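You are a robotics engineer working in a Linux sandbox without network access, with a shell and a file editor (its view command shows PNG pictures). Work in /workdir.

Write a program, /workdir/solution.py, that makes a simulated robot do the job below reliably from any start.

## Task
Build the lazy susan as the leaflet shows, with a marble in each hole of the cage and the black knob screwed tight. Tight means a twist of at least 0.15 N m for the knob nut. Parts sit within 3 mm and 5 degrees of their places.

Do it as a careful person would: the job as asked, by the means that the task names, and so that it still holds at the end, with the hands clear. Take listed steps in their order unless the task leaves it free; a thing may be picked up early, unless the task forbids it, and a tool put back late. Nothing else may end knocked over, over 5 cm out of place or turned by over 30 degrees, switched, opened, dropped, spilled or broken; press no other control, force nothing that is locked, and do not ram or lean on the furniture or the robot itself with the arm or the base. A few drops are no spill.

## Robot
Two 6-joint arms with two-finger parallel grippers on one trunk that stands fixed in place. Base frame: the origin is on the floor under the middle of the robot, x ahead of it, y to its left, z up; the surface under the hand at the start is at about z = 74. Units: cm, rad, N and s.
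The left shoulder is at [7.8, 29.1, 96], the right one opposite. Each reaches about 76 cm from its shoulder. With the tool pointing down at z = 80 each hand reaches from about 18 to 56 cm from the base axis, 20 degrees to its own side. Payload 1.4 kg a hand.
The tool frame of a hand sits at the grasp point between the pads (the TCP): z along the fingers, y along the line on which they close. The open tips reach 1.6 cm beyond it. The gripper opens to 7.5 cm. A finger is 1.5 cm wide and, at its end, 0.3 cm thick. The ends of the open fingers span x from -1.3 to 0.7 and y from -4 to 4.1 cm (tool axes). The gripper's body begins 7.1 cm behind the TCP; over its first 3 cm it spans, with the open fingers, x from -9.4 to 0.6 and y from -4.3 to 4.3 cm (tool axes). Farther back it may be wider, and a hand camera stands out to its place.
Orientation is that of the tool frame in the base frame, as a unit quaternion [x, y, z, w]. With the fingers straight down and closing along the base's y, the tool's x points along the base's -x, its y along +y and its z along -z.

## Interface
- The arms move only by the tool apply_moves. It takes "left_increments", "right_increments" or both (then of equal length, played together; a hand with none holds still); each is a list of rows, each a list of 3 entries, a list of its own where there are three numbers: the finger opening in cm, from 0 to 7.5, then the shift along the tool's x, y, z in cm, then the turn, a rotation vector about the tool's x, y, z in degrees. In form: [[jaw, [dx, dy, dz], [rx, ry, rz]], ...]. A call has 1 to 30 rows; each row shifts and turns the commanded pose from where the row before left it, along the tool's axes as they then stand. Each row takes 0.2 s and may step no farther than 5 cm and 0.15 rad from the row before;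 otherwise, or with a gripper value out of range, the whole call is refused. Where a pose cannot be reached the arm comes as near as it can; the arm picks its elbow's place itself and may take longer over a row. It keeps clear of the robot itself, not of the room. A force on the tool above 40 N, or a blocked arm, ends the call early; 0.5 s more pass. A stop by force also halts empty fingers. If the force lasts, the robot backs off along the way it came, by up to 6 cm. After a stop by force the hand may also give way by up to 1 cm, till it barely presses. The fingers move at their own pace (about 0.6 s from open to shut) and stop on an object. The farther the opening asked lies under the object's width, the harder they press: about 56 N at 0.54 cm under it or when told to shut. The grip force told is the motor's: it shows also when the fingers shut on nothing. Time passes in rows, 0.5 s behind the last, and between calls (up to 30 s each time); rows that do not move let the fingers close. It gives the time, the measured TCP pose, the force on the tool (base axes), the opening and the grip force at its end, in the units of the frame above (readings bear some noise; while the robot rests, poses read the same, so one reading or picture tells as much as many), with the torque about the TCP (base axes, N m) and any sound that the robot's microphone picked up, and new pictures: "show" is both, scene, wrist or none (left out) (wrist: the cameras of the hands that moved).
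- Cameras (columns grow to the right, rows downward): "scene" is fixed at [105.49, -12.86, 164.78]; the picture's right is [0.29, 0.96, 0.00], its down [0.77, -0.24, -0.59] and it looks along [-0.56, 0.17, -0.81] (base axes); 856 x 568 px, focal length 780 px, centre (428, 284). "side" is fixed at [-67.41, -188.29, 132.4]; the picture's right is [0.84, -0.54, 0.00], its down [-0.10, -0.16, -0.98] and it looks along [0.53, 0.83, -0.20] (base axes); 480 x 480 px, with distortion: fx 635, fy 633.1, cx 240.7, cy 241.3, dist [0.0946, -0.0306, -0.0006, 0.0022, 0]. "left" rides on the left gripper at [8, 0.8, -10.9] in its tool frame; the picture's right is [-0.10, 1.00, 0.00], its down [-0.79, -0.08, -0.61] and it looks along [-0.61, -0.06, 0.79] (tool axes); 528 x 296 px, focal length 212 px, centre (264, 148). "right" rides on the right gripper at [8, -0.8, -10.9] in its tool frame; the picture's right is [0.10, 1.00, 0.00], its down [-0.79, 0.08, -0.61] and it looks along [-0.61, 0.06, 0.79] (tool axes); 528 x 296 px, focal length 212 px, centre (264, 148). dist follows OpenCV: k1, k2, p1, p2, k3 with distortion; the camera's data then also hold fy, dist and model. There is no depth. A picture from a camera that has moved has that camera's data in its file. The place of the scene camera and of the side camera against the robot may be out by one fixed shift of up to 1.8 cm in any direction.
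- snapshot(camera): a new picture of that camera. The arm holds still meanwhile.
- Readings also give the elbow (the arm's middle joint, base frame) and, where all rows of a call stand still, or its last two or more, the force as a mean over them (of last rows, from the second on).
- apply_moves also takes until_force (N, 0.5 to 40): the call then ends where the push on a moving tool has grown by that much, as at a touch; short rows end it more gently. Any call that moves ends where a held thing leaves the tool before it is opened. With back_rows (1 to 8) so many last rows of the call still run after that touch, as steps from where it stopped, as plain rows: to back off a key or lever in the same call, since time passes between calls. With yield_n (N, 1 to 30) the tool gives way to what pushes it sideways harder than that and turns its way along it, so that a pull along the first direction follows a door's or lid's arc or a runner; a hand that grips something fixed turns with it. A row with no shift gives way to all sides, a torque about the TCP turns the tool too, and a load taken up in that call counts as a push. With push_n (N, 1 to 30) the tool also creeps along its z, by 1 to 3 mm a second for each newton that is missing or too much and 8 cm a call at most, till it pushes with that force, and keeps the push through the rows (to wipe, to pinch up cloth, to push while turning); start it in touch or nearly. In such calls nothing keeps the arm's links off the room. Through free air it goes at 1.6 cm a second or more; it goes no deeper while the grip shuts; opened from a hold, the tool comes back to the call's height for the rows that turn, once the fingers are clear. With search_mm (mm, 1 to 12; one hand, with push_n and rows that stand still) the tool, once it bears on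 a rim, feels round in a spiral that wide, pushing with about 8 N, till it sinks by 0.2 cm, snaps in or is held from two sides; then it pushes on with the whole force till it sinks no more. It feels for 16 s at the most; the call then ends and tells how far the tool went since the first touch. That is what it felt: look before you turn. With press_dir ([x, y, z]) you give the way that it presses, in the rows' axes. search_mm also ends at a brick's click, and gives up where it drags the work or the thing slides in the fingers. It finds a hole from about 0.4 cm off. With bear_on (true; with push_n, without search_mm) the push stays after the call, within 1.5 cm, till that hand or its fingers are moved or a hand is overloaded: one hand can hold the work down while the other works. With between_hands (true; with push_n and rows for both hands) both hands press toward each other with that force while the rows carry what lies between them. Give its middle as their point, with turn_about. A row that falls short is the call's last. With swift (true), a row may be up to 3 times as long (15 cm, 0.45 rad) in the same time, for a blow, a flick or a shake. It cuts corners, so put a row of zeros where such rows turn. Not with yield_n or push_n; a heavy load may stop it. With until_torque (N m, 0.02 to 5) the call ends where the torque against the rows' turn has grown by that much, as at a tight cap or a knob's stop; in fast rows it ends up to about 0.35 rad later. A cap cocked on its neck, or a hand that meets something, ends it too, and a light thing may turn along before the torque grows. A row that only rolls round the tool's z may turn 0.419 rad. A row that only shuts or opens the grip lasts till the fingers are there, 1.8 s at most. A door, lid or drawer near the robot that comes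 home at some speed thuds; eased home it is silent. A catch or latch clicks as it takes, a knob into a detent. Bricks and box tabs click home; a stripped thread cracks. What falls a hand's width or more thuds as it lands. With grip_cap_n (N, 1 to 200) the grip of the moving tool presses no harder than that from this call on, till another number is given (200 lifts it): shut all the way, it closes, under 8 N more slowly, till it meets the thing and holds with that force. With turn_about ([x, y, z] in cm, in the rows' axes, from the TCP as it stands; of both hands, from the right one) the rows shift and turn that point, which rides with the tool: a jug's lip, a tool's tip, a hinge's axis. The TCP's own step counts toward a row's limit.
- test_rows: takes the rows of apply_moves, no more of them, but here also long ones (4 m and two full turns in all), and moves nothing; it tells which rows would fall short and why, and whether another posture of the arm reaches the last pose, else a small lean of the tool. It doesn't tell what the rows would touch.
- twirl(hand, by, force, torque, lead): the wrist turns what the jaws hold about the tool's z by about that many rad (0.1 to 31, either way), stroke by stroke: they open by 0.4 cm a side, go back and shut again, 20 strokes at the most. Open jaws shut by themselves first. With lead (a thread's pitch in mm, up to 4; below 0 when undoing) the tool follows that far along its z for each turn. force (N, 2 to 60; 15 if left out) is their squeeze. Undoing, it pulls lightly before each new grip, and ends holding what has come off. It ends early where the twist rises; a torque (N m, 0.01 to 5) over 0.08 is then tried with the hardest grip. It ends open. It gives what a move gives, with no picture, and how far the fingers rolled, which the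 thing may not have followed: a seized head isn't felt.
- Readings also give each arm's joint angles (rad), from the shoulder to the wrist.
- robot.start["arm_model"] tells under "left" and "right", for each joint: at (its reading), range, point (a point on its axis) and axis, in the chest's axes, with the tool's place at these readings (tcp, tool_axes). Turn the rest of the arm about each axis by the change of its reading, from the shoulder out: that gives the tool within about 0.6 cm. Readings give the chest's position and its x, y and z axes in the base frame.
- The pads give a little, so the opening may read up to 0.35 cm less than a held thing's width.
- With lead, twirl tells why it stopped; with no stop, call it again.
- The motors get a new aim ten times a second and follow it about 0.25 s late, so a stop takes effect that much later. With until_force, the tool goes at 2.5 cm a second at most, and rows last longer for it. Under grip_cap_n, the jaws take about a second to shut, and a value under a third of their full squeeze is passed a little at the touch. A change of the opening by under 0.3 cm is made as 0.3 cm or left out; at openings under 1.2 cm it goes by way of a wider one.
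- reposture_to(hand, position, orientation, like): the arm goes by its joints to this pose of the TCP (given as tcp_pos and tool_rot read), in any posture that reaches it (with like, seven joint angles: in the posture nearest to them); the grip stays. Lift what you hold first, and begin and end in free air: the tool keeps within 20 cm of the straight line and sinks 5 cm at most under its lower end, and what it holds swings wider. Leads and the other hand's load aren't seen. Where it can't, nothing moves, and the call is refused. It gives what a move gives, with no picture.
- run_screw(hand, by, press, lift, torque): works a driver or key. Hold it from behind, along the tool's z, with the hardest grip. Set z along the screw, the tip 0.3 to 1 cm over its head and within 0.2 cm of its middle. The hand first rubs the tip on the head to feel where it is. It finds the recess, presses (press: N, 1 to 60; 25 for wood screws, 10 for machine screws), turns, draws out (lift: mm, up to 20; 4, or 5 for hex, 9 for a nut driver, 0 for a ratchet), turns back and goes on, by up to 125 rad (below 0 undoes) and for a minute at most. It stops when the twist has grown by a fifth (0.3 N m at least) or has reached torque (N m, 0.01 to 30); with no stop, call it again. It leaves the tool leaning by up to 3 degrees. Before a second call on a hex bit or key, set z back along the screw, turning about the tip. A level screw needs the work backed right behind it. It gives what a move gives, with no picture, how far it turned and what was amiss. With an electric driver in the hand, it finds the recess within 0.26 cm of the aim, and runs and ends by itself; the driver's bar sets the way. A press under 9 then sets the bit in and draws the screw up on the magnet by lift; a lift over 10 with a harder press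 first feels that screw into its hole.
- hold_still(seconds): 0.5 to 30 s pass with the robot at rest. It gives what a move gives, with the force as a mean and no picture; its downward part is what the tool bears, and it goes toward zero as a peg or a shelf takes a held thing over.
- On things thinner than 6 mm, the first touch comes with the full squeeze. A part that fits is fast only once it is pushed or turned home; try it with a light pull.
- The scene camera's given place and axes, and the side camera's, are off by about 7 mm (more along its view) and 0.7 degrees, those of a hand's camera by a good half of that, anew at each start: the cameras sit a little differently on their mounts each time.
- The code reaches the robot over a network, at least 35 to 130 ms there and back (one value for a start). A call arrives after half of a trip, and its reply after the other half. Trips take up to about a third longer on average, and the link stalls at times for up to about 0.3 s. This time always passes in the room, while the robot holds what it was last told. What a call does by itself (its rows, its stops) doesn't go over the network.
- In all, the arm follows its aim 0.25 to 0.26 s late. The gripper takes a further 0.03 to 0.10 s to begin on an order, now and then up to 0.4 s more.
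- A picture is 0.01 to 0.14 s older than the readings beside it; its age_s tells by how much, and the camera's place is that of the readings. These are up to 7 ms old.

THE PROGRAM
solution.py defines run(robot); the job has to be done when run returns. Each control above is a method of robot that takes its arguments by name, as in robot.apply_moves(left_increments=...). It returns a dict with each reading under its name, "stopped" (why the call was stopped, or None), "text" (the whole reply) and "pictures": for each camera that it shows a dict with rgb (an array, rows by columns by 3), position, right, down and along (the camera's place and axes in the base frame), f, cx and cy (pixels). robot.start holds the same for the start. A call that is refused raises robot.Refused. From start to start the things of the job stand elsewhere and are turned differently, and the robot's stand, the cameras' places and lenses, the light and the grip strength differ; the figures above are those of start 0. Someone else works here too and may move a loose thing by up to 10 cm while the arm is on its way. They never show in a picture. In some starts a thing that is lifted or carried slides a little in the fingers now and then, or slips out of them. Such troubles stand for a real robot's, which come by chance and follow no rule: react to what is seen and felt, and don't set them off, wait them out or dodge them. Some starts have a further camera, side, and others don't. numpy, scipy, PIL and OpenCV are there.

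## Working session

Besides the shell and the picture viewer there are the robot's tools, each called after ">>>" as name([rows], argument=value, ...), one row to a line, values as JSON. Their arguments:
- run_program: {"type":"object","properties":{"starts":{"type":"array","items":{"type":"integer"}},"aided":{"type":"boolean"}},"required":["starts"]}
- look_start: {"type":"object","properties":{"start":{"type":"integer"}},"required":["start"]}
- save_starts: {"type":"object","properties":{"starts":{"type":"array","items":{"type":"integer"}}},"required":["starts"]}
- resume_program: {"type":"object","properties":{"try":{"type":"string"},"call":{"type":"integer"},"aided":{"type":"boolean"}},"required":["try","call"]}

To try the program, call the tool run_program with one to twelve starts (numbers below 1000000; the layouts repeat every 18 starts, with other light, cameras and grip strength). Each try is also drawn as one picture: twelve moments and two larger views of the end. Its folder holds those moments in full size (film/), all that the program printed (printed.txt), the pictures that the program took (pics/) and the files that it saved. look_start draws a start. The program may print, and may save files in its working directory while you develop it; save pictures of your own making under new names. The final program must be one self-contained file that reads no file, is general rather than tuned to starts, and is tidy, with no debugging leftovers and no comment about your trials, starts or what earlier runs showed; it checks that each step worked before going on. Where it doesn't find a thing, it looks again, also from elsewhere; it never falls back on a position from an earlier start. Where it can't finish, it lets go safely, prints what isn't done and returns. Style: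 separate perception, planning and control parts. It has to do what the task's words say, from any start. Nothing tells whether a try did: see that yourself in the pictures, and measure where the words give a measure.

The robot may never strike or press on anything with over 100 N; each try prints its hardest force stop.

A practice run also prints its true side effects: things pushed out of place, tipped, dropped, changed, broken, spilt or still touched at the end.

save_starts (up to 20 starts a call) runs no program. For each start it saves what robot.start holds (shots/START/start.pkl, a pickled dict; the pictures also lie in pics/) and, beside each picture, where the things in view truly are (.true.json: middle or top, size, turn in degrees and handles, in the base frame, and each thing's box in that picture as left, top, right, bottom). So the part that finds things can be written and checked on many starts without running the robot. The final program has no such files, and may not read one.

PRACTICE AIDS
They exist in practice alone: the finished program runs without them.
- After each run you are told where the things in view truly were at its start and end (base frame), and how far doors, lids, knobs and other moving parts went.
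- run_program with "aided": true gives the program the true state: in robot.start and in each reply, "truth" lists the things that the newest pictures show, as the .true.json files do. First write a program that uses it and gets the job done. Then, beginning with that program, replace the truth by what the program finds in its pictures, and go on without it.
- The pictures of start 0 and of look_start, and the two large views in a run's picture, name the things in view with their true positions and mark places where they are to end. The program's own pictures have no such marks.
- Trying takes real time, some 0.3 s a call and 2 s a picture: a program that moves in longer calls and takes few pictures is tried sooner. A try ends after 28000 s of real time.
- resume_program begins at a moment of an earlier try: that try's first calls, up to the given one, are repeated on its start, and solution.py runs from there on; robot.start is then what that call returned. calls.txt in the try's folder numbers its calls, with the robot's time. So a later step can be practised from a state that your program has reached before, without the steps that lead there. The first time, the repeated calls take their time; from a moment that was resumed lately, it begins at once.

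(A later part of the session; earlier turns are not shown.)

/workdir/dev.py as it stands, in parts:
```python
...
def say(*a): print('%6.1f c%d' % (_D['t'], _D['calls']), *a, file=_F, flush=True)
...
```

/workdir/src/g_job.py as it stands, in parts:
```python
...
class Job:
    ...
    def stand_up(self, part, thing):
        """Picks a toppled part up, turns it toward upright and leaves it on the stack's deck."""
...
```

>>> run_program(starts=[3006,3007,3008,3009,3010,3011,3012,3013,3014,3015,3016,3017], aided=true)

```text
start 3006: the program ran to its end; ended at 842 s after 370 calls; force stops 0; side effects: none; picture: runs/030_start3006/film.png
truly, at the start (base frame, cm): turntable base middle [58.5, 1.1, 78.8], turned 116.0 degrees; bush middle [65.5, -37.0, 77.3], turned -90.0 degrees; marble cage middle [62.0, -25.0, 75.6], turned -90.0 degrees; marble middle [39.0, -21.0, 75.1], turned -37.0 degrees; marble middle [50.5, -24.8, 75.9], turned 180.0 degrees; marble middle [46.9, -29.3, 76.2], turned 177.0 degrees; marble middle [46.3, -8.0, 75.1], turned -118.0 degrees; marble middle [45.7, -20.0, 75.9], turned 170.0 degrees; marble middle [37.2, -30.7, 75.1], turned 83.0 degrees; turntable top middle [54.4, 31.0, 76.2], turned -80.0 degrees; thick washer middle [58.0, -37.0, 75.0], turned -90.0 degrees; knob nut middle [44.1, -36.5, 76.6], turned 71.0 degrees; yellow t-shirt middle [51.7, -58.7, 76.3], its own corners (two of the hem, then the upper outer ends) [[53.7, -67.5, 74.2], [59.6, -60.5, 75.5], [60.5, -53.1, 75.1], [41.6, -62.1, 74.1]], the middle of its top edge [55.0, -47.9, 75.4], 24% lying open; marble tray middle [56.5, -28.5, 75.0], turned -90.0 degrees; turntable tray middle [54.4, 31.0, 74.7], turned -80.0 degrees
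truly, at the end (base frame, cm): turntable base middle [33.0, -0.3, 78.8], turned 115.0 degrees; bush middle [38.7, -13.2, 75.0], turned -70.0 degrees; marble cage middle [62.0, -25.0, 75.6], turned -90.0 degrees; marble middle [39.0, -21.0, 75.1], turned -37.0 degrees; marble middle [50.5, -24.8, 75.9], turned 180.0 degrees; marble middle [46.9, -29.3, 76.2], turned 177.0 degrees; marble middle [46.3, -8.0, 75.1], turned -118.0 degrees; marble middle [45.7, -20.0, 75.9], turned 170.0 degrees; marble middle [37.2, -30.7, 75.1], turned 83.0 degrees; turntable top middle [54.4, 31.0, 76.2], turned -80.0 degrees; thick washer middle [58.0, -37.0, 75.0], turned -90.0 degrees; knob nut middle [44.4, -36.3, 76.6], turned 71.0 degrees; turntable tray middle [54.4, 31.0, 74.7], turned -80.0 degrees; marble tray middle [56.5, -28.5, 75.0], turned -90.0 degrees; yellow t-shirt middle [51.7, -58.7, 76.3], its own corners (two of the hem, then the upper outer ends) [[53.7, -67.5, 74.2], [59.6, -60.5, 75.5], [60.5, -53.1, 75.1], [41.6, -62.1, 74.1]], the middle of its top edge [55.0, -47.9, 75.4], 24% lying open
Trying again: provoked drop of bush.
bush: no bush is to be found within reach
Trying again: provoked drop of knob.
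The lazy susan is built.

start 3007: the program ran to its end; ended at 602 s after 332 calls; force stops 0; side effects: none; picture: runs/030_start3007/film.png
truly, at the start (base frame, cm): turntable base middle [57.0, -15.5, 78.8], turned -13.0 degrees; bush middle [65.5, -52.0, 77.3], turned -90.0 degrees; marble cage middle [62.0, -40.0, 75.6], turned -90.0 degrees; marble middle [46.5, -34.7, 76.2], turned 140.0 degrees; marble middle [50.5, -39.8, 75.9], turned 180.0 degrees; marble middle [26.8, -47.5, 75.1], turned -53.0 degrees; marble middle [39.6, -31.2, 75.1], turned 158.0 degrees; marble middle [27.0, -34.2, 75.1], turned 49.0 degrees; marble middle [45.6, -46.5, 76.2], turned 98.0 degrees; turntable top middle [54.4, 12.7, 76.2], turned -94.0 degrees; thick washer middle [58.0, -52.0, 75.0], turned -90.0 degrees; knob nut middle [41.5, -57.1, 76.0], turned 119.0 degrees; turntable tray middle [54.4, 12.7, 74.7], turned -94.0 degrees; marble tray middle [56.5, -43.5, 75.0], turned -90.0 degrees; yellow t-shirt middle [51.7, -73.7, 76.3], its own corners (two of the hem, then the upper outer ends) [[53.7, -82.5, 74.2], [59.6, -75.5, 75.5], [60.5, -68.1, 75.1], [41.6, -77.1, 74.1]], the middle of its top edge [55.0, -62.9, 75.4], 24% lying open
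truly, at the end (base frame, cm): turntable base middle [30.7, -5.1, 78.8], turned -13.0 degrees; bush middle [30.7, -5.1, 78.7], turned -28.0 degrees; marble cage middle [62.0, -40.0, 75.6], turned -90.0 degrees; marble middle [46.5, -34.7, 76.2], turned 140.0 degrees; marble middle [50.5, -39.8, 75.9], turned 180.0 degrees; marble middle [26.8, -47.5, 75.1], turned -53.0 degrees; marble middle [39.6, -31.2, 75.1], turned 158.0 degrees; marble middle [27.0, -34.2, 75.1], turned 49.0 degrees; marble middle [45.6, -46.5, 76.2], turned 98.0 degrees; turntable top middle [54.4, 12.7, 76.2], turned -94.0 degrees; thick washer middle [57.9, -52.0, 75.0], turned -90.0 degrees; knob nut middle [34.3, -9.7, 78.0], turned -9.0 degrees; marble tray middle [56.5, -43.5, 75.0], turned -90.0 degrees; turntable tray middle [54.4, 12.7, 74.7], turned -94.0 degrees
Trying again: provoked drop of bush.
Trying again: provoked drop of knob.
The lazy susan is built.

start 3008: the program ran to its end; ended at 1162 s after 617 calls; force stops 0; side effects: none; picture: runs/030_start3008/film.png
truly, at the start (base frame, cm): turntable base middle [54.6, -2.6, 78.8], turned 75.0 degrees; bush middle [65.5, -42.0, 77.3], turned -90.0 degrees; marble cage middle [62.0, -30.0, 75.6], turned -90.0 degrees; marble middle [50.5, -29.8, 75.9], turned 26.0 degrees; marble middle [34.3, -21.1, 75.1], turned 138.0 degrees; marble middle [44.0, -36.3, 76.2], turned -2.0 degrees; marble middle [45.7, -25.0, 75.9], turned 180.0 degrees; marble middle [45.7, -29.8, 75.9], turned 60.0 degrees; marble middle [43.9, -42.3, 75.7], turned -169.0 degrees; turntable top middle [54.3, 26.8, 76.2], turned -84.0 degrees; thick washer middle [58.0, -42.0, 75.0], turned -90.0 degrees; knob nut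 middle [25.7, -32.9, 76.0], turned -84.0 degrees; yellow t-shirt middle [51.7, -63.7, 76.3], its own corners (two of the hem, then the upper outer ends) [[53.7, -72.5, 74.2], [59.6, -65.5, 75.5], [60.5, -58.1, 75.1], [41.6, -67.1, 74.1]], the middle of its top edge [55.0, -52.9, 75.4], 24% lying open; turntable tray middle [54.3, 26.8, 74.7], turned -84.0 degrees; marble tray middle [56.5, -33.5, 75.0], turned -90.0 degrees
truly, at the end (base frame, cm): turntable base middle [29.9, -1.9, 78.8], turned 76.0 degrees; bush middle [26.1, -7.6, 77.0], turned 139.0 degrees; marble cage middle [62.4, -31.3, 75.6], turned -94.0 degrees; marble middle [50.6, -29.8, 75.9], turned 26.0 degrees; marble middle [34.3, -21.1, 75.1], turned 138.0 degrees; marble middle [44.0, -36.3, 76.2], turned -2.0 degrees; marble middle [45.8, -25.0, 75.9], turned 180.0 degrees; marble middle [45.8, -29.8, 75.9], turned 59.0 degrees; marble middle [43.9, -42.3, 75.7], turned -169.0 degrees; turntable top middle [54.3, 26.8, 76.2], turned -84.0 degrees; thick washer middle [58.0, -42.1, 75.0], turned -90.0 degrees; knob nut middle [33.4, -6.8, 78.0], turned -37.0 degrees; turntable tray middle [54.3, 26.8, 74.7], turned -84.0 degrees; marble tray middle [56.6, -33.5, 75.0], turned -90.0 degrees; yellow t-shirt middle [51.7, -63.7, 76.3], its own corners (two of the hem, then the upper outer ends) [[53.7, -72.5, 74.2], [59.6, -65.5, 75.5], [60.5, -58.1, 75.1], [41.6, -67.1, 74.1]], the middle of its top edge [55.0, -52.9, 75.4], 24% lying open
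Trying again: provoked drop of bush.
Trying again: the fingers met something beside the bush.
Trying again: the fingers didn't close on the bush.
Trying again: the right arm stopped: out of reach.
Trying again: the fingers met something beside the bush.
Trying again: the fingers met something beside the bush.
bush: 6 attempts weren't enough
Trying again: provoked drop of knob.
The lazy susan is built.

start 3009: the program ran to its end; ended at 1076 s after 484 calls; force stops 0; side effects: none; picture: runs/030_start3009/film.png
truly, at the start (base frame, cm): turntable base middle [54.8, 4.0, 78.8], turned -92.0 degrees; bush middle [65.5, -32.0, 77.3], turned -90.0 degrees; marble cage middle [62.0, -20.0, 75.6], turned -90.0 degrees; marble middle [48.3, -6.1, 75.1], turned 22.0 degrees; marble middle [39.0, -21.1, 75.1], turned 83.0 degrees; marble middle [34.7, -27.4, 75.1], turned 162.0 degrees; marble middle [49.8, -20.2, 76.2], turned -67.0 degrees; marble middle [45.7, -19.8, 75.9], turned -180.0 degrees; marble middle [52.0, -31.4, 75.7], turned 81.0 degrees; turntable top middle [54.9, 34.3, 76.2], turned -90.0 degrees; thick washer middle [58.0, -32.0, 75.0], turned -90.0 degrees; knob nut middle [43.8, -31.5, 76.6], turned -10.0 degrees; yellow t-shirt middle [51.7, -53.6, 76.3], its own corners (two of the hem, then the upper outer ends) [[53.7, -62.5, 74.2], [59.6, -55.5, 75.5], [60.5, -48.1, 75.1], [41.6, -57.1, 74.1]], the middle of its top edge [55.0, -42.9, 75.4], 24% lying open; turntable tray middle [54.9, 34.3, 74.7], turned -90.0 degrees; marble tray middle [56.5, -23.5, 75.0], turned -90.0 degrees
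truly, at the end (base frame, cm): turntable base middle [31.1, -1.2, 78.8], turned -93.0 degrees; bush middle [42.2, -9.5, 75.0], turned 80.0 degrees; marble cage middle [62.1, -20.0, 75.6], turned -90.0 degrees; marble middle [48.3, -6.1, 75.1], turned 22.0 degrees; marble middle [39.0, -21.1, 75.1], turned 83.0 degrees; marble middle [34.7, -27.4, 75.1], turned 162.0 degrees; marble middle [49.9, -20.2, 76.2], turned -67.0 degrees; marble middle [45.8, -19.8, 75.9], turned 180.0 degrees; marble middle [52.0, -31.4, 75.7], turned 81.0 degrees; turntable top middle [54.9, 34.3, 76.2], turned -90.0 degrees; thick washer middle [58.0, -32.0, 75.0], turned -90.0 degrees; knob nut middle [47.0, -32.2, 76.3], turned 63.0 degrees; turntable tray middle [54.9, 34.3, 74.7], turned -90.0 degrees; marble tray middle [56.5, -23.5, 75.0], turned -90.0 degrees; yellow t-shirt middle [51.7, -53.6, 76.3], its own corners (two of the hem, then the upper outer ends) [[53.7, -62.5, 74.2], [59.6, -55.5, 75.5], [60.5, -48.1, 75.1], [41.6, -57.1, 74.1]], the middle of its top edge [55.0, -42.9, 75.4], 24% lying open
Trying again: provoked drop of bush.
Trying again: the fingers met something beside the bush.
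Trying again: the fingers met something beside the bush.
bush: no bush is to be found within reach
Trying again: provoked drop of knob.
Trying again: the fingers met something beside the knob.
Trying again: the fingers met something beside the knob.
Trying again: the fingers met something beside the knob.
Trying again: the fingers met something beside the knob.
Stopped: 5 attempts weren't enough. Not done: knob.

start 3010: the program ran to its end; ended at 1144 s after 527 calls; force stops 0; side effects: none; picture: runs/030_start3010/film.png
truly, at the start (base frame, cm): turntable base middle [57.5, -4.9, 78.8], turned -87.0 degrees; bush middle [65.5, -42.0, 77.3], turned -90.0 degrees; marble cage middle [62.0, -30.0, 75.6], turned -90.0 degrees; marble middle [50.5, -25.0, 75.9], turned 180.0 degrees; marble middle [50.5, -29.8, 75.9], turned 180.0 degrees; marble middle [31.3, -34.4, 75.1], turned -133.0 degrees; marble middle [39.7, -28.3, 75.1], turned 171.0 degrees; marble middle [45.7, -25.0, 75.9], turned 17.0 degrees; marble middle [48.2, -47.4, 75.1], turned 77.0 degrees; turntable top middle [54.9, 27.2, 76.2], turned -84.0 degrees; thick washer middle [58.0, -42.0, 75.0], turned -90.0 degrees; knob nut middle [43.9, -39.1, 76.6], turned -5.0 degrees; turntable tray middle [54.9, 27.2, 74.7], turned -84.0 degrees; yellow t-shirt middle [51.7, -63.7, 76.3], its own corners (two of the hem, then the upper outer ends) [[53.7, -72.5, 74.2], [59.6, -65.5, 75.5], [60.5, -58.1, 75.1], [41.6, -67.1, 74.1]], the middle of its top edge [55.0, -52.9, 75.4], 24% lying open; marble tray middle [56.5, -33.5, 75.0], turned -90.0 degrees
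truly, at the end (base frame, cm): turntable base middle [29.6, 0.0, 78.8], turned -86.0 degrees; bush middle [25.8, 4.4, 77.0], turned 82.0 degrees; marble cage middle [62.0, -30.0, 75.6], turned -90.0 degrees; marble middle [50.5, -25.0, 75.9], turned 180.0 degrees; marble middle [50.5, -29.8, 75.9], turned 180.0 degrees; marble middle [31.3, -34.4, 75.1], turned -133.0 degrees; marble middle [39.7, -28.3, 75.1], turned 171.0 degrees; marble middle [45.7, -25.0, 75.9], turned 17.0 degrees; marble middle [48.2, -47.4, 75.1], turned 77.0 degrees; turntable top middle [54.9, 27.2, 76.2], turned -84.0 degrees; thick washer middle [58.0, -42.0, 75.0], turned -90.0 degrees; knob nut middle [43.9, -39.1, 76.6], turned -5.0 degrees; marble tray middle [56.5, -33.5, 75.0], turned -90.0 degrees; turntable tray middle [54.9, 27.2, 74.7], turned -84.0 degrees
Trying again: provoked drop of bush.
Trying again: the left arm stopped: stopped in row 11 (left hand): the arm was blocked (forearm on something outside); the commanded pose is now the measured one.
Trying again: the left arm stopped: stopped in row 10 (left hand): the arm was blocked (forearm on something outside); the commanded pose is now the measured one.
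Trying again: the left arm stopped: out of reach.
Trying again: the left arm stopped: out of reach.
Trying again: the left arm stopped: out of reach.
bush: 6 attempts weren't enough
Trying again: the left arm stopped: out of reach.
Trying again: the left arm stopped: out of reach.
Trying again: the left arm stopped: out of reach.
Trying again: the left arm stopped: out of reach.
Trying again: the left arm stopped: out of reach.
Stopped: 5 attempts weren't enough. Not done: knob.
Also: the left arm stopped: out of reach.

start 3011: the program ran to its end; ended at 775 s after 366 calls; force stops 0; side effects: susan knob on the floor; picture: runs/030_start3011/film.png
truly, at the start (base frame, cm): turntable base middle [50.6, -5.1, 78.8], turned 15.0 degrees; bush middle [65.5, -47.0, 77.3], turned -90.0 degrees; marble cage middle [62.0, -35.0, 75.6], turned -90.0 degrees; marble middle [39.6, -36.8, 75.1], turned 2.0 degrees; marble middle [50.5, -34.8, 75.9], turned 180.0 degrees; marble middle [52.1, -47.8, 75.7], turned -16.0 degrees; marble middle [40.2, -31.6, 75.1], turned -56.0 degrees; marble middle [50.9, -28.6, 76.2], turned -11.0 degrees; marble middle [45.8, -48.2, 75.7], turned -53.0 degrees; turntable top middle [54.7, 23.6, 76.2], turned -94.0 degrees; thick washer middle [58.0, -47.0, 75.0], turned -90.0 degrees; knob nut middle [23.6, -38.8, 76.0], turned 166.0 degrees; turntable tray middle [54.7, 23.6, 74.7], turned -94.0 degrees; yellow t-shirt middle [51.7, -68.7, 76.3], its own corners (two of the hem, then the upper outer ends) [[53.7, -77.5, 74.2], [59.6, -70.5, 75.5], [60.5, -63.1, 75.1], [41.6, -72.1, 74.1]], the middle of its top edge [55.0, -57.9, 75.4], 24% lying open; marble tray middle [56.5, -38.5, 75.0], turned -90.0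 degrees
truly, at the end (base frame, cm): turntable base middle [30.0, 0.3, 78.8], turned 15.0 degrees; bush middle [30.0, 0.2, 78.7], turned -122.0 degrees; marble cage middle [62.0, -35.0, 75.6], turned -90.0 degrees; marble middle [39.6, -36.8, 75.1], turned 2.0 degrees; marble middle [50.5, -34.8, 75.9], turned 180.0 degrees; marble middle [52.1, -47.8, 75.7], turned -16.0 degrees; marble middle [40.2, -31.6, 75.1], turned -56.0 degrees; marble middle [53.8, -30.6, 75.7], turned 90.0 degrees; marble middle [45.8, -48.2, 75.7], turned -53.0 degrees; turntable top middle [54.7, 23.6, 76.2], turned -94.0 degrees; thick washer middle [58.0, -47.0, 75.0], turned -90.0 degrees; knob nut middle [25.6, -21.0, 1.7], turned -86.0 degrees; turntable tray middle [54.7, 23.6, 74.7], turned -94.0 degrees
Trying again: provoked drop of bush.
Trying again: provoked drop of knob.
Trying again: the right arm stopped: out of reach.
Trying again: the right arm stopped: out of reach.
Trying again: the right arm stopped: out of reach.
Trying again: the right arm stopped: out of reach.
Stopped: 5 attempts weren't enough. Not done: knob.
Also: the right arm stopped: out of reach.

start 3012: the program ran to its end; ended at 1063 s after 568 calls; force stops 0; side effects: none; picture: runs/030_start3012/film.png
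truly, at the start (base frame, cm): turntable base middle [48.9, -0.5, 78.8], turned 87.0 degrees; bush middle [65.5, -37.0, 77.3], turned -90.0 degrees; marble cage middle [62.0, -25.0, 75.6], turned -90.0 degrees; marble middle [47.2, -18.4, 76.2], turned 60.0 degrees; marble middle [39.5, -24.5, 75.1], turned 52.0 degrees; marble middle [43.7, -33.7, 75.7], turned -77.0 degrees; marble middle [39.4, -16.9, 75.1], turned -1.0 degrees; marble middle [45.7, -24.8, 75.9], turned 180.0 degrees; marble middle [50.8, -38.8, 75.7], turned 109.0 degrees; turntable top middle [54.4, 31.2, 76.2], turned -94.0 degrees; thick washer middle [58.0, -37.0, 75.0], turned -90.0 degrees; knob nut middle [36.1, -42.3, 76.0], turned -118.0 degrees; yellow t-shirt middle [51.7, -58.7, 76.3], its own corners (two of the hem, then the upper outer ends) [[53.7, -67.5, 74.2], [59.6, -60.5, 75.5], [60.5, -53.1, 75.1], [41.6, -62.1, 74.1]], the middle of its top edge [55.0, -47.9, 75.4], 24% lying open; turntable tray middle [54.4, 31.2, 74.7], turned -94.0 degrees; marble tray middle [56.5, -28.5, 75.0], turned -90.0 degrees
truly, at the end (base frame, cm): turntable base middle [29.9, 0.6, 78.8], turned 87.0 degrees; bush middle [46.6, -32.4, 76.0], turned 165.0 degrees; marble cage middle [62.0, -25.1, 75.6], turned -90.0 degrees; marble middle [51.5, -20.0, 76.2], turned -89.0 degrees; marble middle [39.5, -24.5, 75.1], turned 52.0 degrees; marble middle [44.5, -39.2, 75.7], turned -145.0 degrees; marble middle [39.4, -16.9, 75.1], turned -1.0 degrees; marble middle [45.7, -24.9, 75.9], turned -180.0 degrees; marble middle [50.9, -38.9, 75.7], turned 109.0 degrees; turntable top middle [54.4, 31.2, 76.2], turned -94.0 degrees; thick washer middle [58.0, -37.1, 75.0], turned -90.0 degrees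; knob nut middle [26.7, -3.5, 77.7], turned 143.0 degrees; turntable tray middle [54.4, 31.2, 74.7], turned -94.0 degrees; marble tray middle [56.5, -28.6, 75.0], turned -90.0 degrees; yellow t-shirt middle [51.7, -58.7, 76.3], its own corners (two of the hem, then the upper outer ends) [[53.7, -67.5, 74.2], [59.6, -60.5, 75.5], [60.5, -53.1, 75.1], [41.6, -62.1, 74.1]], the middle of its top edge [55.0, -47.9, 75.4], 24% lying open
Trying again: provoked drop of bush.
Trying again: the fingers met something beside the bush.
Trying again: the fingers met something beside the bush.
Trying again: the fingers met something beside the bush.
Trying again: the fingers met something beside the bush.
Trying again: the fingers met something beside the bush.
bush: 6 attempts weren't enough
Trying again: provoked drop of knob.
Trying again: the right arm stopped: out of reach.
Trying again: the right arm stopped: out of reach.
Trying again: the fingers met something beside the knob.
Trying again: the fingers met something beside the knob.
Stopped: 5 attempts weren't enough. Not done: knob.

start 3013: the program ran to its end; ended at 514 s after 270 calls; force stops 0; side effects: none; picture: runs/030_start3013/film.png
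truly, at the start (base frame, cm): turntable base middle [59.2, 4.8, 78.8], turned -167.0 degrees; bush middle [65.5, -32.0, 77.3], turned -90.0 degrees; marble cage middle [62.0, -20.0, 75.6], turned -90.0 degrees; marble middle [50.5, -15.0, 75.9], turned 180.0 degrees; marble middle [50.5, -19.8, 75.9], turned 180.0 degrees; marble middle [50.5, -24.6, 75.9], turned 180.0 degrees; marble middle [46.0, -12.9, 76.2], turned -93.0 degrees; marble middle [39.3, -19.2, 75.1], turned 152.0 degrees; marble middle [39.5, -24.1, 75.1], turned -76.0 degrees; turntable top middle [56.7, 34.6, 76.2], turned -89.0 degrees; thick washer middle [58.0, -32.0, 75.0], turned -90.0 degrees; knob nut middle [45.8, -32.3, 76.6], turned 3.0 degrees; yellow t-shirt middle [51.7, -53.7, 76.3], its own corners (two of the hem, then the upper outer ends) [[53.7, -62.5, 74.2], [59.6, -55.5, 75.5], [60.5, -48.1, 75.1], [41.6, -57.1, 74.1]], the middle of its top edge [55.0, -42.9, 75.4], 24% lying open; turntable tray middle [56.7, 34.6, 74.7], turned -89.0 degrees
truly, at the end (base frame, cm): turntable base middle [30.2, -2.7, 78.8], turned -168.0 degrees; bush middle [30.1, -2.7, 78.7], turned -28.0 degrees; marble cage middle [62.0, -20.0, 75.6], turned -90.0 degrees; marble middle [50.5, -15.0, 75.9], turned 180.0 degrees; marble middle [50.5, -19.8, 75.9], turned 180.0 degrees; marble middle [50.5, -24.6, 75.9], turned 180.0 degrees; marble middle [46.0, -12.9, 76.2], turned -93.0 degrees; marble middle [45.5, 18.3, 75.1], turned -173.0 degrees; marble middle [39.5, -24.1, 75.1], turned -76.0 degrees; turntable top middle [56.7, 34.6, 76.2], turned -89.0 degrees; thick washer middle [58.0, -32.0, 75.0], turned -90.0 degrees; knob nut middle [35.2, -26.7, 76.0], turned 33.0 degrees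; yellow t-shirt middle [51.7, -53.7, 76.3], its own corners (two of the hem, then the upper outer ends) [[53.7, -62.5, 74.2], [59.6, -55.5, 75.5], [60.5, -48.1, 75.1], [41.6, -57.1, 74.1]], the middle of its top edge [55.0, -42.9, 75.4], 24% lying open; turntable tray middle [56.7, 34.6, 74.7], turned -89.0 degrees; marble tray middle [56.5, -23.5, 75.0], turned -90.0 degrees
Trying again: provoked drop of bush.
Trying again: provoked drop of knob.
The lazy susan is built.

start 3014: the program ran to its end; ended at 1148 s after 531 calls; force stops 0; side effects: none; picture: runs/030_start3014/film.png
truly, at the start (base frame, cm): turntable base middle [52.0, 1.0, 78.8], turned 101.0 degrees; bush middle [65.5, -37.0, 77.3], turned -90.0 degrees; marble cage middle [62.0, -25.0, 75.6], turned -90.0 degrees; marble middle [44.0, -22.4, 76.2], turned 0.0 degrees; marble middle [39.1, -24.8, 75.1], turned 130.0 degrees; marble middle [52.4, -38.7, 75.7], turned -9.0 degrees; marble middle [39.5, -19.7, 75.1], turned 46.0 degrees; marble middle [48.5, -24.4, 76.2], turned 165.0 degrees; marble middle [36.0, -29.8, 75.1], turned 53.0 degrees; turntable top middle [54.1, 27.3, 76.2], turned -90.0 degrees; thick washer middle [58.0, -37.0, 75.0], turned -90.0 degrees; knob nut middle [34.5, -36.5, 76.0], turned 99.0 degrees; turntable tray middle [54.1, 27.3, 74.7], turned -90.0 degrees; marble tray middle [56.5, -28.5, 75.0], turned -90.0 degrees
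truly, at the end (base frame, cm): turntable base middle [30.2, -0.7, 78.8], turned 97.0 degrees; bush middle [46.2, -14.5, 75.9], turned 18.0 degrees; marble cage middle [62.0, -25.0, 75.6], turned -90.0 degrees; marble middle [44.0, -22.4, 76.2], turned 0.0 degrees; marble middle [39.1, -24.8, 75.1], turned 130.0 degrees; marble middle [52.4, -38.7, 75.7], turned -9.0 degrees; marble middle [39.5, -19.7, 75.1], turned 46.0 degrees; marble middle [48.5, -24.4, 76.2], turned 165.0 degrees; marble middle [36.0, -29.8, 75.1], turned 53.0 degrees; turntable top middle [54.1, 27.3, 76.2], turned -90.0 degrees; thick washer middle [58.0, -37.0, 75.0], turned -90.0 degrees; knob nut middle [26.9, -5.2, 77.7], turned -40.0 degrees; turntable tray middle [54.1, 27.3, 74.7], turned -90.0 degrees; marble tray middle [56.5, -28.5, 75.0], turned -90.0 degrees; yellow t-shirt middle [51.7, -58.7, 76.3], its own corners (two of the hem, then the upper outer ends) [[53.7, -67.5, 74.2], [59.6, -60.5, 75.5], [60.5, -53.1, 75.1], [41.6, -62.1, 74.1]], the middle of its top edge [55.0, -47.9, 75.4], 24% lying open
Trying again: provoked drop of bush.
bush: no bush is to be found within reach
Trying again: provoked drop of knob.
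Trying again: the fingers met something beside the knob.
Trying again: the right arm stopped: out of reach.
Trying again: the right arm stopped: out of reach.
Trying again: the right arm stopped: out of reach.
Stopped: 5 attempts weren't enough. Not done: knob.

start 3015: the program ran to its end; ended at 1055 s after 459 calls; force stops 0; side effects: none; picture: runs/030_start3015/film.png
truly, at the start (base frame, cm): turntable base middle [57.3, -5.7, 78.8], turned 22.0 degrees; bush middle [65.5, -42.0, 77.3], turned -90.0 degrees; marble cage middle [62.0, -30.0, 75.6], turned -90.0 degrees; marble middle [46.0, -23.4, 76.2], turned 63.0 degrees; marble middle [51.0, -28.8, 76.2], turned -160.0 degrees; marble middle [39.2, -32.5, 75.1], turned -87.0 degrees; marble middle [39.5, -20.1, 75.1], turned 41.0 degrees; marble middle [45.7, -29.8, 75.9], turned 180.0 degrees; marble middle [50.5, -38.6, 75.7], turned -68.0 degrees; turntable top middle [55.4, 22.1, 76.2], turned -85.0 degrees; thick washer middle [58.0, -42.0, 75.0], turned -90.0 degrees; knob nut middle [44.6, -47.2, 76.0], turned -59.0 degrees; turntable tray middle [55.4, 22.1, 74.7], turned -85.0 degrees; yellow t-shirt middle [51.7, -63.7, 76.3], its own corners (two of the hem, then the upper outer ends) [[53.7, -72.5, 74.2], [59.6, -65.5, 75.5], [60.5, -58.1, 75.1], [41.6, -67.1, 74.1]], the middle of its top edge [55.0, -52.9, 75.4], 24% lying open; marble tray middle [56.5, -33.5, 75.0], turned -90.0 degrees
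truly, at the end (base frame, cm): turntable base middle [30.2, 0.3, 78.8], turned 22.0 degrees; bush middle [30.2, 0.4, 78.7], turned -20.0 degrees; marble cage middle [62.0, -30.0, 75.6], turned -90.0 degrees; marble middle [46.0, -23.4, 76.2], turned 63.0 degrees; marble middle [51.0, -28.8, 76.2], turned -160.0 degrees; marble middle [39.2, -32.5, 75.1], turned -87.0 degrees; marble middle [39.5, -20.1, 75.1], turned 41.0 degrees; marble middle [45.7, -29.8, 75.9], turned 180.0 degrees; marble middle [50.5, -38.6, 75.7], turned -68.0 degrees; turntable top middle [55.4, 22.1, 76.2], turned -85.0 degrees; thick washer middle [58.0, -42.0, 75.0], turned -90.0 degrees; knob nut middle [47.2, -48.0, 75.7], turned -105.0 degrees; marble tray middle [56.5, -33.5, 75.0], turned -90.0 degrees; turntable tray middle [55.4, 22.1, 74.7], turned -85.0 degrees; yellow t-shirt middle [51.7, -63.7, 76.3], its own corners (two of the hem, then the upper outer ends) [[53.7, -72.5, 74.2], [59.6, -65.5, 75.5], [60.5, -58.1, 75.1], [41.6, -67.1, 74.1]], the middle of its top edge [55.0, -52.9, 75.4], 24% lying open
Trying again: provoked drop of bush.
Trying again: provoked drop of knob.
Trying again: the right arm stopped: out of reach.
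Trying again: the left arm stopped: out of reach.
Trying again: the left arm stopped: out of reach.
Trying again: the left arm stopped: out of reach.
Stopped: 5 attempts weren't enough. Not done: knob.
Also: the left arm stopped: out of reach.

start 3016: the program ran to its end; ended at 886 s after 378 calls; force stops 1, the hardest at 40 N; side effects: none; picture: runs/030_start3016/film.png
truly, at the start (base frame, cm): turntable base middle [47.4, -6.3, 78.8], turned -161.0 degrees; bush middle [65.5, -42.0, 77.3], turned -90.0 degrees; marble cage middle [62.0, -30.0, 75.6], turned -90.0 degrees; marble middle [50.5, -25.0, 75.9], turned 180.0 degrees; marble middle [36.2, -21.3, 75.1], turned 49.0 degrees; marble middle [39.3, -40.2, 75.1], turned 164.0 degrees; marble middle [39.2, -27.2, 75.1], turned -65.0 degrees; marble middle [48.6, -29.2, 76.2], turned 110.0 degrees; marble middle [50.5, -34.6, 75.9], turned 27.0 degrees; turntable top middle [55.1, 27.1, 76.2], turned -88.0 degrees; thick washer middle [58.0, -42.0, 75.0], turned -90.0 degrees; knob nut middle [51.0, -44.0, 76.6], turned 149.0 degrees; turntable tray middle [55.1, 27.1, 74.7], turned -88.0 degrees; yellow t-shirt middle [51.7, -63.7, 76.3], its own corners (two of the hem, then the upper outer ends) [[53.7, -72.5, 74.2], [59.6, -65.5, 75.5], [60.5, -58.1, 75.1], [41.6, -67.1, 74.1]], the middle of its top edge [55.0, -52.9, 75.4], 24% lying open
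truly, at the end (base frame, cm): turntable base middle [30.1, -0.1, 78.8], turned -161.0 degrees; bush middle [41.4, -2.6, 75.0], turned 166.0 degrees; marble cage middle [62.0, -30.0, 75.6], turned -90.0 degrees; marble middle [50.5, -25.0, 75.9], turned 180.0 degrees; marble middle [36.2, -21.3, 75.1], turned 49.0 degrees; marble middle [39.3, -40.2, 75.1], turned 164.0 degrees; marble middle [39.2, -27.2, 75.1], turned -65.0 degrees; marble middle [48.6, -29.2, 76.2], turned 110.0 degrees; marble middle [50.5, -34.6, 75.9], turned 27.0 degrees; turntable top middle [55.1, 27.1, 76.2], turned -88.0 degrees; thick washer middle [58.0, -42.0, 75.0], turned -90.0 degrees; knob nut middle [51.0, -44.0, 76.6], turned 149.0 degrees; marble tray middle [56.5, -33.5, 75.0], turned -90.0 degrees; turntable tray middle [55.1, 27.1, 74.7], turned -88.0 degrees; yellow t-shirt middle [51.7, -63.7, 76.3], its own corners (two of the hem, then the upper outer ends) [[53.7, -72.5, 74.2], [59.6, -65.5, 75.5], [60.5, -58.1, 75.1], [41.6, -67.1, 74.1]], the middle of its top edge [55.0, -52.9, 75.4], 24% lying open
Trying again: provoked drop of bush.
Trying again: the left arm stopped: stopped in row 25 (left hand): the force on the tool passed its limit at 40 N (the readings are from after the stop); the commanded pose is now the measured one.
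Trying again: the left arm stopped: stopped in row 11 (left hand): the arm was blocked (forearm on something outside); the commanded pose is now the measured one.
Trying again: the left arm stopped: out of reach.
Trying again: the left arm stopped: out of reach.
Trying again: the left arm stopped: out of reach.
bush: 6 attempts weren't enough
Trying again: the left arm stopped: out of reach.
Trying again: the left arm stopped: out of reach.
Trying again: the left arm stopped: out of reach.
Trying again: the left arm stopped: out of reach.
Trying again: the left arm stopped: out of reach.
Stopped: 5 attempts weren't enough. Not done: knob.
Also: the left arm stopped: out of reach.

start 3017: the program ran to its end; ended at 1302 s after 594 calls; force stops 0; side effects: none; picture: runs/030_start3017/film.png
truly, at the start (base frame, cm): turntable base middle [58.7, -8.1, 78.8], turned 95.0 degrees; bush middle [65.5, -42.0, 77.3], turned -90.0 degrees; marble cage middle [62.0, -30.0, 75.6], turned -90.0 degrees; marble middle [49.7, -32.4, 76.2], turned -30.0 degrees; marble middle [45.2, -25.9, 76.2], turned 49.0 degrees; marble middle [51.5, -52.0, 75.1], turned -167.0 degrees; marble middle [39.1, -29.1, 75.1], turned -67.0 degrees; marble middle [39.4, -22.9, 75.1], turned 82.0 degrees; marble middle [31.5, -45.2, 75.1], turned -135.0 degrees; turntable top middle [54.0, 25.2, 76.2], turned -89.0 degrees; thick washer middle [58.0, -42.0, 75.0], turned -90.0 degrees; knob nut middle [39.6, -39.2, 76.0], turned -1.0 degrees; turntable tray middle [54.0, 25.2, 74.7], turned -89.0 degrees; yellow t-shirt middle [51.7, -63.7, 76.3], its own corners (two of the hem, then the upper outer ends) [[53.7, -72.5, 74.2], [59.6, -65.5, 75.5], [60.5, -58.1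, 75.1], [41.6, -67.1, 74.1]], the middle of its top edge [55.0, -52.9, 75.4], 24% lying open
truly, at the end (base frame, cm): turntable base middle [32.0, 0.1, 78.8], turned 96.0 degrees; bush middle [61.4, -43.1, 75.6], turned -58.0 degrees; marble cage middle [62.1, -30.0, 75.6], turned -90.0 degrees; marble middle [49.8, -32.4, 76.2], turned -29.0 degrees; marble middle [45.3, -26.0, 76.2], turned 49.0 degrees; marble middle [51.5, -52.0, 75.1], turned -167.0 degrees; marble middle [39.1, -29.1, 75.1], turned -67.0 degrees; marble middle [39.4, -22.9, 75.1], turned 82.0 degrees; marble middle [30.5, -46.5, 75.1], turned -48.0 degrees; turntable top middle [54.0, 25.2, 76.2], turned -89.0 degrees; thick washer middle [58.1, -42.0, 75.0], turned -90.0 degrees; knob nut middle [28.9, -4.3, 77.7], turned 141.0 degrees; turntable tray middle [54.0, 25.2, 74.7], turned -89.0 degrees; marble tray middle [56.6, -33.5, 75.0], turned -90.0 degrees; yellow t-shirt middle [51.7, -63.7, 76.3], its own corners (two of the hem, then the upper outer ends) [[53.7, -72.5, 74.2], [59.6, -65.5, 75.5], [60.5, -58.1, 75.1], [41.6, -67.1, 74.1]], the middle of its top edge [55.0, -52.9, 75.4], 24% lying open
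Trying again: provoked drop of bush.
Trying again: the left arm stopped: stopped in row 26 (left hand): the arm was blocked (forearm on something outside); the commanded pose is now the measured one.
Trying again: the fingers met something beside the bush.
Trying again: the fingers met something beside the bush.
Trying again: the fingers met something beside the bush.
Trying again: the fingers met something beside the bush.
bush: 6 attempts weren't enough
Trying again: provoked drop of knob.
Trying again: the fingers didn't close on the knob.
Trying again: the right arm stopped: out of reach.
Trying again: the right arm stopped: out of reach.
Trying again: the right arm stopped: out of reach.
Stopped: 5 attempts weren't enough. Not done: knob.
```

```bash
cd /workdir && cat > ev.sh <<'E'
#!/bin/bash
# ev.sh run name : stance/grasp events for a part after its drop
f=$(ls -d /workdir/runs/$1* | head -1)/say.txt
awk -v n=$2 '/PRINT.*drop of/{on=($0 ~ n)} /PRINT bush/{on=0} on' $f | grep -E "PRINT|STANCE|recognise $2|shut<|travel<stand_up|stand_up.* open|open<release" | grep -v "recognise bush NONE" | sed -E 's/ +/ /g; s/\[ /[/g; s/ \]/]/g; s/ sd \[[^]]*\]//; s/ lag .* w / w /; s/<(attempt|repeat|fetch|knob|bush)//g; s/^ ?[0-9.]+ //; s/ [0-9.]+s$//; s/FIT //; s/Trying again: //; s/stops so far.*//' | cut -c1-150 | head -${3:-40}
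E
for r in 3006 3008 3009 3010; do echo "== $r"; ./ev.sh 030_start$r bush 26; done
```

```text
== 3006
c128 PRINT provoked drop of bush.
c151 STANCE [52, 53, 54] bush at [12.57 -10.12 73.6] NONE true [38.7, -13.2, 75.0] tilt 90
c157 STANCE [55, 56, 57] bush at [37.08 -13.02 73.81] NONE true [38.7, -13.2, 75.0] tilt 90
c163 STANCE [58, 59, 60] bush at [53.74 -25.51 74.33] NONE true [38.7, -13.2, 75.0] tilt 90
c179 STANCE [65, 66, 67] bush at [35.35 57.78 75.1] NONE true [38.7, -13.2, 75.0] tilt 90
c185 STANCE [68, 69, 70] bush at [37.81 40.14 74.4] NONE true [38.7, -13.2, 75.0] tilt 90
c192 STANCE [71, 72, 73] bush at [36.68 -11.38 74.61] NONE true [38.7, -13.2, 75.0] tilt 90
c214 STANCE [82, 83, 84] bush at [36.13 -11.54 74.36] NONE true [38.7, -13.2, 75.0] tilt 90
c220 STANCE [85, 86, 87] bush at [41.57 -16.42 74.45] NONE true [38.7, -13.2, 75.0] tilt 90
c227 STANCE [88, 89, 90] bush at [44.93 59.96 74.69] NONE true [38.7, -13.2, 75.0] tilt 90
c229 STANCE [91] bush at [55.54 60.54 74.2] NONE true [38.7, -13.2, 75.0] tilt 90
c235 STANCE [92, 93, 94] bush at [59.34 44.82 74.43] NONE true [38.7, -13.2, 75.0] tilt 90
c242 STANCE [95, 96, 97] bush at [50.28 -26.32 73.99] NONE true [38.7, -13.2, 75.0] tilt 90
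c245 STANCE [98] bush at [69.11 18.89 74.29] NONE true [38.7, -13.2, 75.0] tilt 90
c251 STANCE [99, 100, 101] bush at [41.06 19.58 74.36] NONE true [38.7, -13.2, 75.0] tilt 90
c258 STANCE [102, 103, 104] bush at [27.57 -4.15 75.64] NONE true [38.7, -13.2, 75.0] tilt 90
c265 STANCE [105, 106, 107] bush at [51.67 58.09 74.55] NONE true [38.7, -13.2, 75.0] tilt 90
c272 STANCE [108, 109, 110] bush at [54.72 -24.28 74.73] NONE true [38.7, -13.2, 75.0] tilt 90
c278 STANCE [111, 112, 113] bush at [38.04 -17.44 74.49] NONE true [38.7, -13.2, 75.0] tilt 90
c285 STANCE [114, 115, 116] bush at [18.89 62.52 74.71] NONE true [38.7, -13.2, 75.0] tilt 90
c292 STANCE [117, 118, 119] bush at [48.83 -20.09 74.91] NONE true [38.7, -13.2, 75.0] tilt 90
c299 STANCE [120, 121, 122] bush at [27.21 3.5 75.92] NONE true [38.7, -13.2, 75.0] tilt 90
c299 STANCE [] bush at [69.41 11.52 74.41] NONE []
c300 STANCE [] bush at [70.38 -18.04 74.25] NONE []
c306 STANCE [123, 124, 125] bush at [42.45 -37.99 74.58] NONE true [38.7, -13.2, 75.0] tilt 90
c308 STANCE [126] bush at [62.99 -18.62 74.62] NONE true [38.7, -13.2, 75.0] tilt 90
== 3008
c129 PRINT provoked drop of bush.
c152 STANCE [52, 53, 54] bush at [55.39 -28.93 74.63] NONE true [60.6, -39.4, 75.6] tilt 90
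c156 STANCE [55, 56] bush at [61.47 -38.96 74.27] 1 [61.78 -38.77 74.07] hd 171 lean 2 sup 0.83 true [60.6, -39.4, 75.6] tilt 90
c158 . r travel<stand_up n 7 p [57.48 -38.51 82.23] yt -3 32 w 5.5 
c160 57 recognise bush~170 [61.42 -38.67 74.47] sup 0.96 err [0.8 0.74 -0.13] tilt 90/1.0
c163 PRINT the fingers met something beside the bush.
c177 STANCE [60, 61] bush at [61.42 -38.67 74.47] 1 [61.78 -38.73 74.19] hd -9 lean 1 sup 0.79 true [60.6, -39.4, 75.6] tilt 90
c179 . r travel<stand_up n 7 p [56.35 -38.55 81.42] yt -3 39 w 5.5 
c181 62 recognise bush~-10 [61.52 -38.67 74.48] sup 0.94 err [0.9 0.7 -0.12] tilt 90/2.0
c186 . r shut<grasp<pick_up n 3 p [61.44 -38.53 76.67] yt -2 42 w 2.5 
c186 PRINT the fingers didn't close on the bush.
c201 STANCE [65, 66] bush at [61.52 -38.67 74.48] NONE true [61.0, -39.3, 75.6] tilt 90
c209 STANCE [67, 68, 69] bush at [26.3 2.62 75.57] NONE true [61.0, -39.3, 75.6] tilt 90
c216 STANCE [70, 71, 72] bush at [11.93 -61.73 74.52] NONE true [61.0, -39.3, 75.6] tilt 90
c223 STANCE [73, 74, 75] bush at [43.35 12.77 76.48] NONE true [61.0, -39.3, 75.6] tilt 90
c226 STANCE [76] bush at [38.82 -85.84 75.38] NONE true [61.0, -39.3, 75.6] tilt 90
c236 STANCE [81] bush at [62.22 -38.85 74.36] 1 [61.53 -39.39 74.83] hd 164 lean 4 sup 0.78 true [61.0, -39.3, 75.6] tilt 90
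c238 . r travel<stand_up n 7 p [56.17 -38.52 82.07] yt -10 39 w 5.5 
c240 82 recognise bush~166 [61.67 -39.38 74.85] sup 0.69 err [0.63 0.18 0.21] tilt 90/15.3
c246 . r shut<grasp<pick_up n 3 p [61.26 -38.9 76.69] yt -9 41 w 1.92 
c248 . r travel<stand_up n 22 p [27.93 -4.64 90.54] yt 50 9 w 1.92 
c249 . r travel<stand_up n 9 p [25.77 -7.66 81.8] yt 49 33 w 1.92 right hand out of reach, approached as far as the arm can: row 8 (row 8: the arm wou
c297 . r open<release<stand_up n 3 p [25.95 -7.37 81.78] yt 49 34 w 5.5 
c305 STANCE [83, 84, 85] bush at [26.11 -7.16 76.06] 1 [26.2 -7.19 75.65] hd 50 lean 1 sup 0.82 true [26.1, -7.7, 77.0] tilt 90
c307 . r travel<stand_up n 18 p [22.81 -11.69 83.29] yt 54 38 w 5.5 right hand out of reach, approached as far as the arm can: row 17 (row 17: the arm
c308 PRINT the right arm stopped: out of reach.
== 3009
c131 PRINT provoked drop of bush.
c141 STANCE [48] bush at [69.23 24.45 75.05] NONE true [42.2, -9.5, 75.0] tilt 90
c157 STANCE [53, 54, 55] bush at [41.17 -15.32 76.36] NONE true [42.2, -9.5, 75.0] tilt 90
c163 STANCE [56, 57, 58] bush at [41.33 -9.55 74.13] 1 [41.36 -9.71 73.66] hd 169 lean 3 sup 0.72 true [42.2, -9.5, 75.0] tilt 90
c165 . r travel<stand_up n 19 p [36.18 -8.58 81.09] yt -12 40 w 5.47 
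c172 PRINT the fingers met something beside the bush.
c189 STANCE [62, 63, 64] bush at [58.21 -14.01 73.93] NONE true [42.2, -9.5, 75.0] tilt 90
c195 STANCE [65, 66, 67] bush at [41.36 -9.71 73.66] NONE true [42.2, -9.5, 75.0] tilt 90
c209 STANCE [72, 73, 74] bush at [40.29 -10.33 75.54] 1 [41.48 -9.71 73.64] hd -11 lean 4 sup 0.71 true [42.2, -9.5, 75.0] tilt 90
c211 . r travel<stand_up n 19 p [36.33 -8.56 80.95] yt -12 40 w 5.47 
c213 75 recognise bush~-10 [41.83 -10.15 74.03] sup 0.72 err [-0.38 -0.74 0.02] tilt 90/5.0
c218 PRINT the fingers met something beside the bush.
c234 STANCE [78, 79, 80] bush at [41.83 -10.15 74.03] NONE true [42.2, -9.5, 75.0] tilt 90
c248 STANCE [85, 86, 87] bush at [41.48 -10.3 74.33] NONE true [42.2, -9.5, 75.0] tilt 90
c265 STANCE [92, 93, 94] bush at [54.44 -20.19 74.34] NONE true [42.2, -9.5, 75.0] tilt 90
c271 STANCE [95, 96, 97] bush at [41.31 -9.59 74.36] NONE true [42.2, -9.5, 75.0] tilt 90
c285 STANCE [102, 103, 104] bush at [40.6 -10.08 75.12] NONE true [42.2, -9.5, 75.0] tilt 90
c291 STANCE [105, 106, 107] bush at [42.3 -15.68 76.87] NONE true [42.2, -9.5, 75.0] tilt 90
c306 STANCE [112, 113, 114] bush at [52.93 -32.91 74.28] NONE true [42.2, -9.5, 75.0] tilt 90
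c312 STANCE [115, 116, 117] bush at [40.9 -9.64 74.62] NONE true [42.2, -9.5, 75.0] tilt 90
c319 STANCE [118, 119, 120] bush at [19.79 61.45 74.8] NONE true [42.2, -9.5, 75.0] tilt 90
c326 STANCE [121, 122, 123] bush at [54.52 -13.44 74.29] NONE true [42.2, -9.5, 75.0] tilt 90
c328 STANCE [124] bush at [63.18 -20.99 74.53] NONE true [42.2, -9.5, 75.0] tilt 90
c331 STANCE [125] bush at [71.6 25.37 74.74] NONE true [42.2, -9.5, 75.0] tilt 90
c338 STANCE [126, 127, 128] bush at [46.78 -32.87 74.15] NONE true [42.2, -9.5, 75.0] tilt 90
c341 STANCE [129] bush at [61.56 44.85 74.91] NONE true [42.2, -9.5, 75.0] tilt 90
== 3010
c129 PRINT provoked drop of bush.
c152 STANCE [52, 53, 54] bush at [59.41 -25.06 74.42] NONE true [35.2, -10.6, 75.0] tilt 90
c158 STANCE [55, 56, 57] bush at [36.92 -10.72 73.79] 1 [36.85 -10.28 73.44] hd 171 lean 3 sup 0.73 true [35.2, -10.6, 75.0] tilt 90
c164 STANCE [58, 59, 60] bush at [46.97 -38.49 74.45] NONE true [35.2, -10.6, 75.0] tilt 90
c181 STANCE [65, 66, 67] bush at [27.02 -3.65 75.74] NONE true [35.2, -10.6, 75.0] tilt 90
c195 STANCE [72, 73, 74] bush at [36.4 -11.95 75.98] 1 [36.86 -10.04 73.37] hd 171 lean 5 sup 0.80 true [35.2, -10.6, 75.0] tilt 90
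c210 STANCE [79, 80, 81] bush at [36.11 -9.68 74.2] 1 [37.01 -9.57 72.43] hd 171 lean 7 sup 0.74 true [35.2, -10.6, 75.0] tilt 90
c216 STANCE [82, 83, 84] bush at [48.66 -59.23 74.31] NONE true [35.2, -10.6, 75.0] tilt 90
c218 STANCE [85] bush at [65.3 -29.21 74.61] NONE true [35.2, -10.6, 75.0] tilt 90
c220 STANCE [86] bush at [69.96 -28.63 74.49] NONE true [35.2, -10.6, 75.0] tilt 90
c226 STANCE [87, 88, 89] bush at [60.78 -35.97 74.46] NONE true [35.2, -10.6, 75.0] tilt 90
c230 PRINT the left arm stopped: stopped in row 11 (left hand): the arm was blocked (forearm on something outside); the commanded pose is now the meas
c254 STANCE [97, 98, 99] bush at [36.11 -10.78 75.17] 1 [37.14 -9.76 72.85] hd -9 lean 5 sup 0.76 true [35.2, -10.6, 75.0] tilt 90
c256 STANCE [100] bush at [69.73 -28.87 74.76] NONE true [35.2, -10.6, 75.0] tilt 90
c273 STANCE [105, 106, 107] bush at [27.38 -4.29 75.44] NONE true [35.2, -10.6, 75.0] tilt 90
c279 STANCE [108, 109, 110] bush at [55.66 -28.02 74.36] NONE true [35.2, -10.6, 75.0] tilt 90
c285 STANCE [111, 112, 113] bush at [36.89 -11.05 73.51] 1 [36.91 -10.22 73.36] hd 170 lean 4 sup 0.73 true [35.2, -10.6, 75.0] tilt 90
c299 STANCE [118, 119, 120] bush at [57.51 -28.48 74.26] NONE true [35.2, -10.6, 75.0] tilt 90
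c305 STANCE [121, 122, 123] bush at [36.64 -10.81 74.33] 1 [37.14 -9.66 72.4] hd 170 lean 6 sup 0.70 true [35.2, -10.6, 75.0] tilt 90
c320 STANCE [128, 129, 130] bush at [36.4 -9.78 73.97] 1 [36.86 -10.23 73.49] hd 171 lean 5 sup 0.72 true [35.2, -10.6, 75.0] tilt 90
c324 PRINT the left arm stopped: stopped in row 10 (left hand): the arm was blocked (forearm on something outside); the commanded pose is now the meas
c348 STANCE [138, 139, 140] bush at [44.41 -29.95 73.57] NONE true [35.2, -10.6, 75.0] tilt 90
c354 STANCE [141, 142, 143] bush at [37.06 -10.76 73.88] 1 [36.87 -10.29 73.58] hd -9 lean 2 sup 0.72 true [35.2, -10.6, 75.0] tilt 90
c356 . r travel<stand_up n 19 p [38.83 -11.15 82.35] yt -20 15 w 5.5 hardest press of base, trunk or arm so far: 42 N 
c358 144 recognise bush~-9 [36.9 -10.65 73.57] sup 0.70 err [1.66 -0.06 -0.43] tilt 90/2.4
c369 . r shut<grasp<pick_up n 3 p [37.03 -10.58 75.69] yt -22 17 w 1.87 hardest press of base, trunk or arm so far: 42 N 
```

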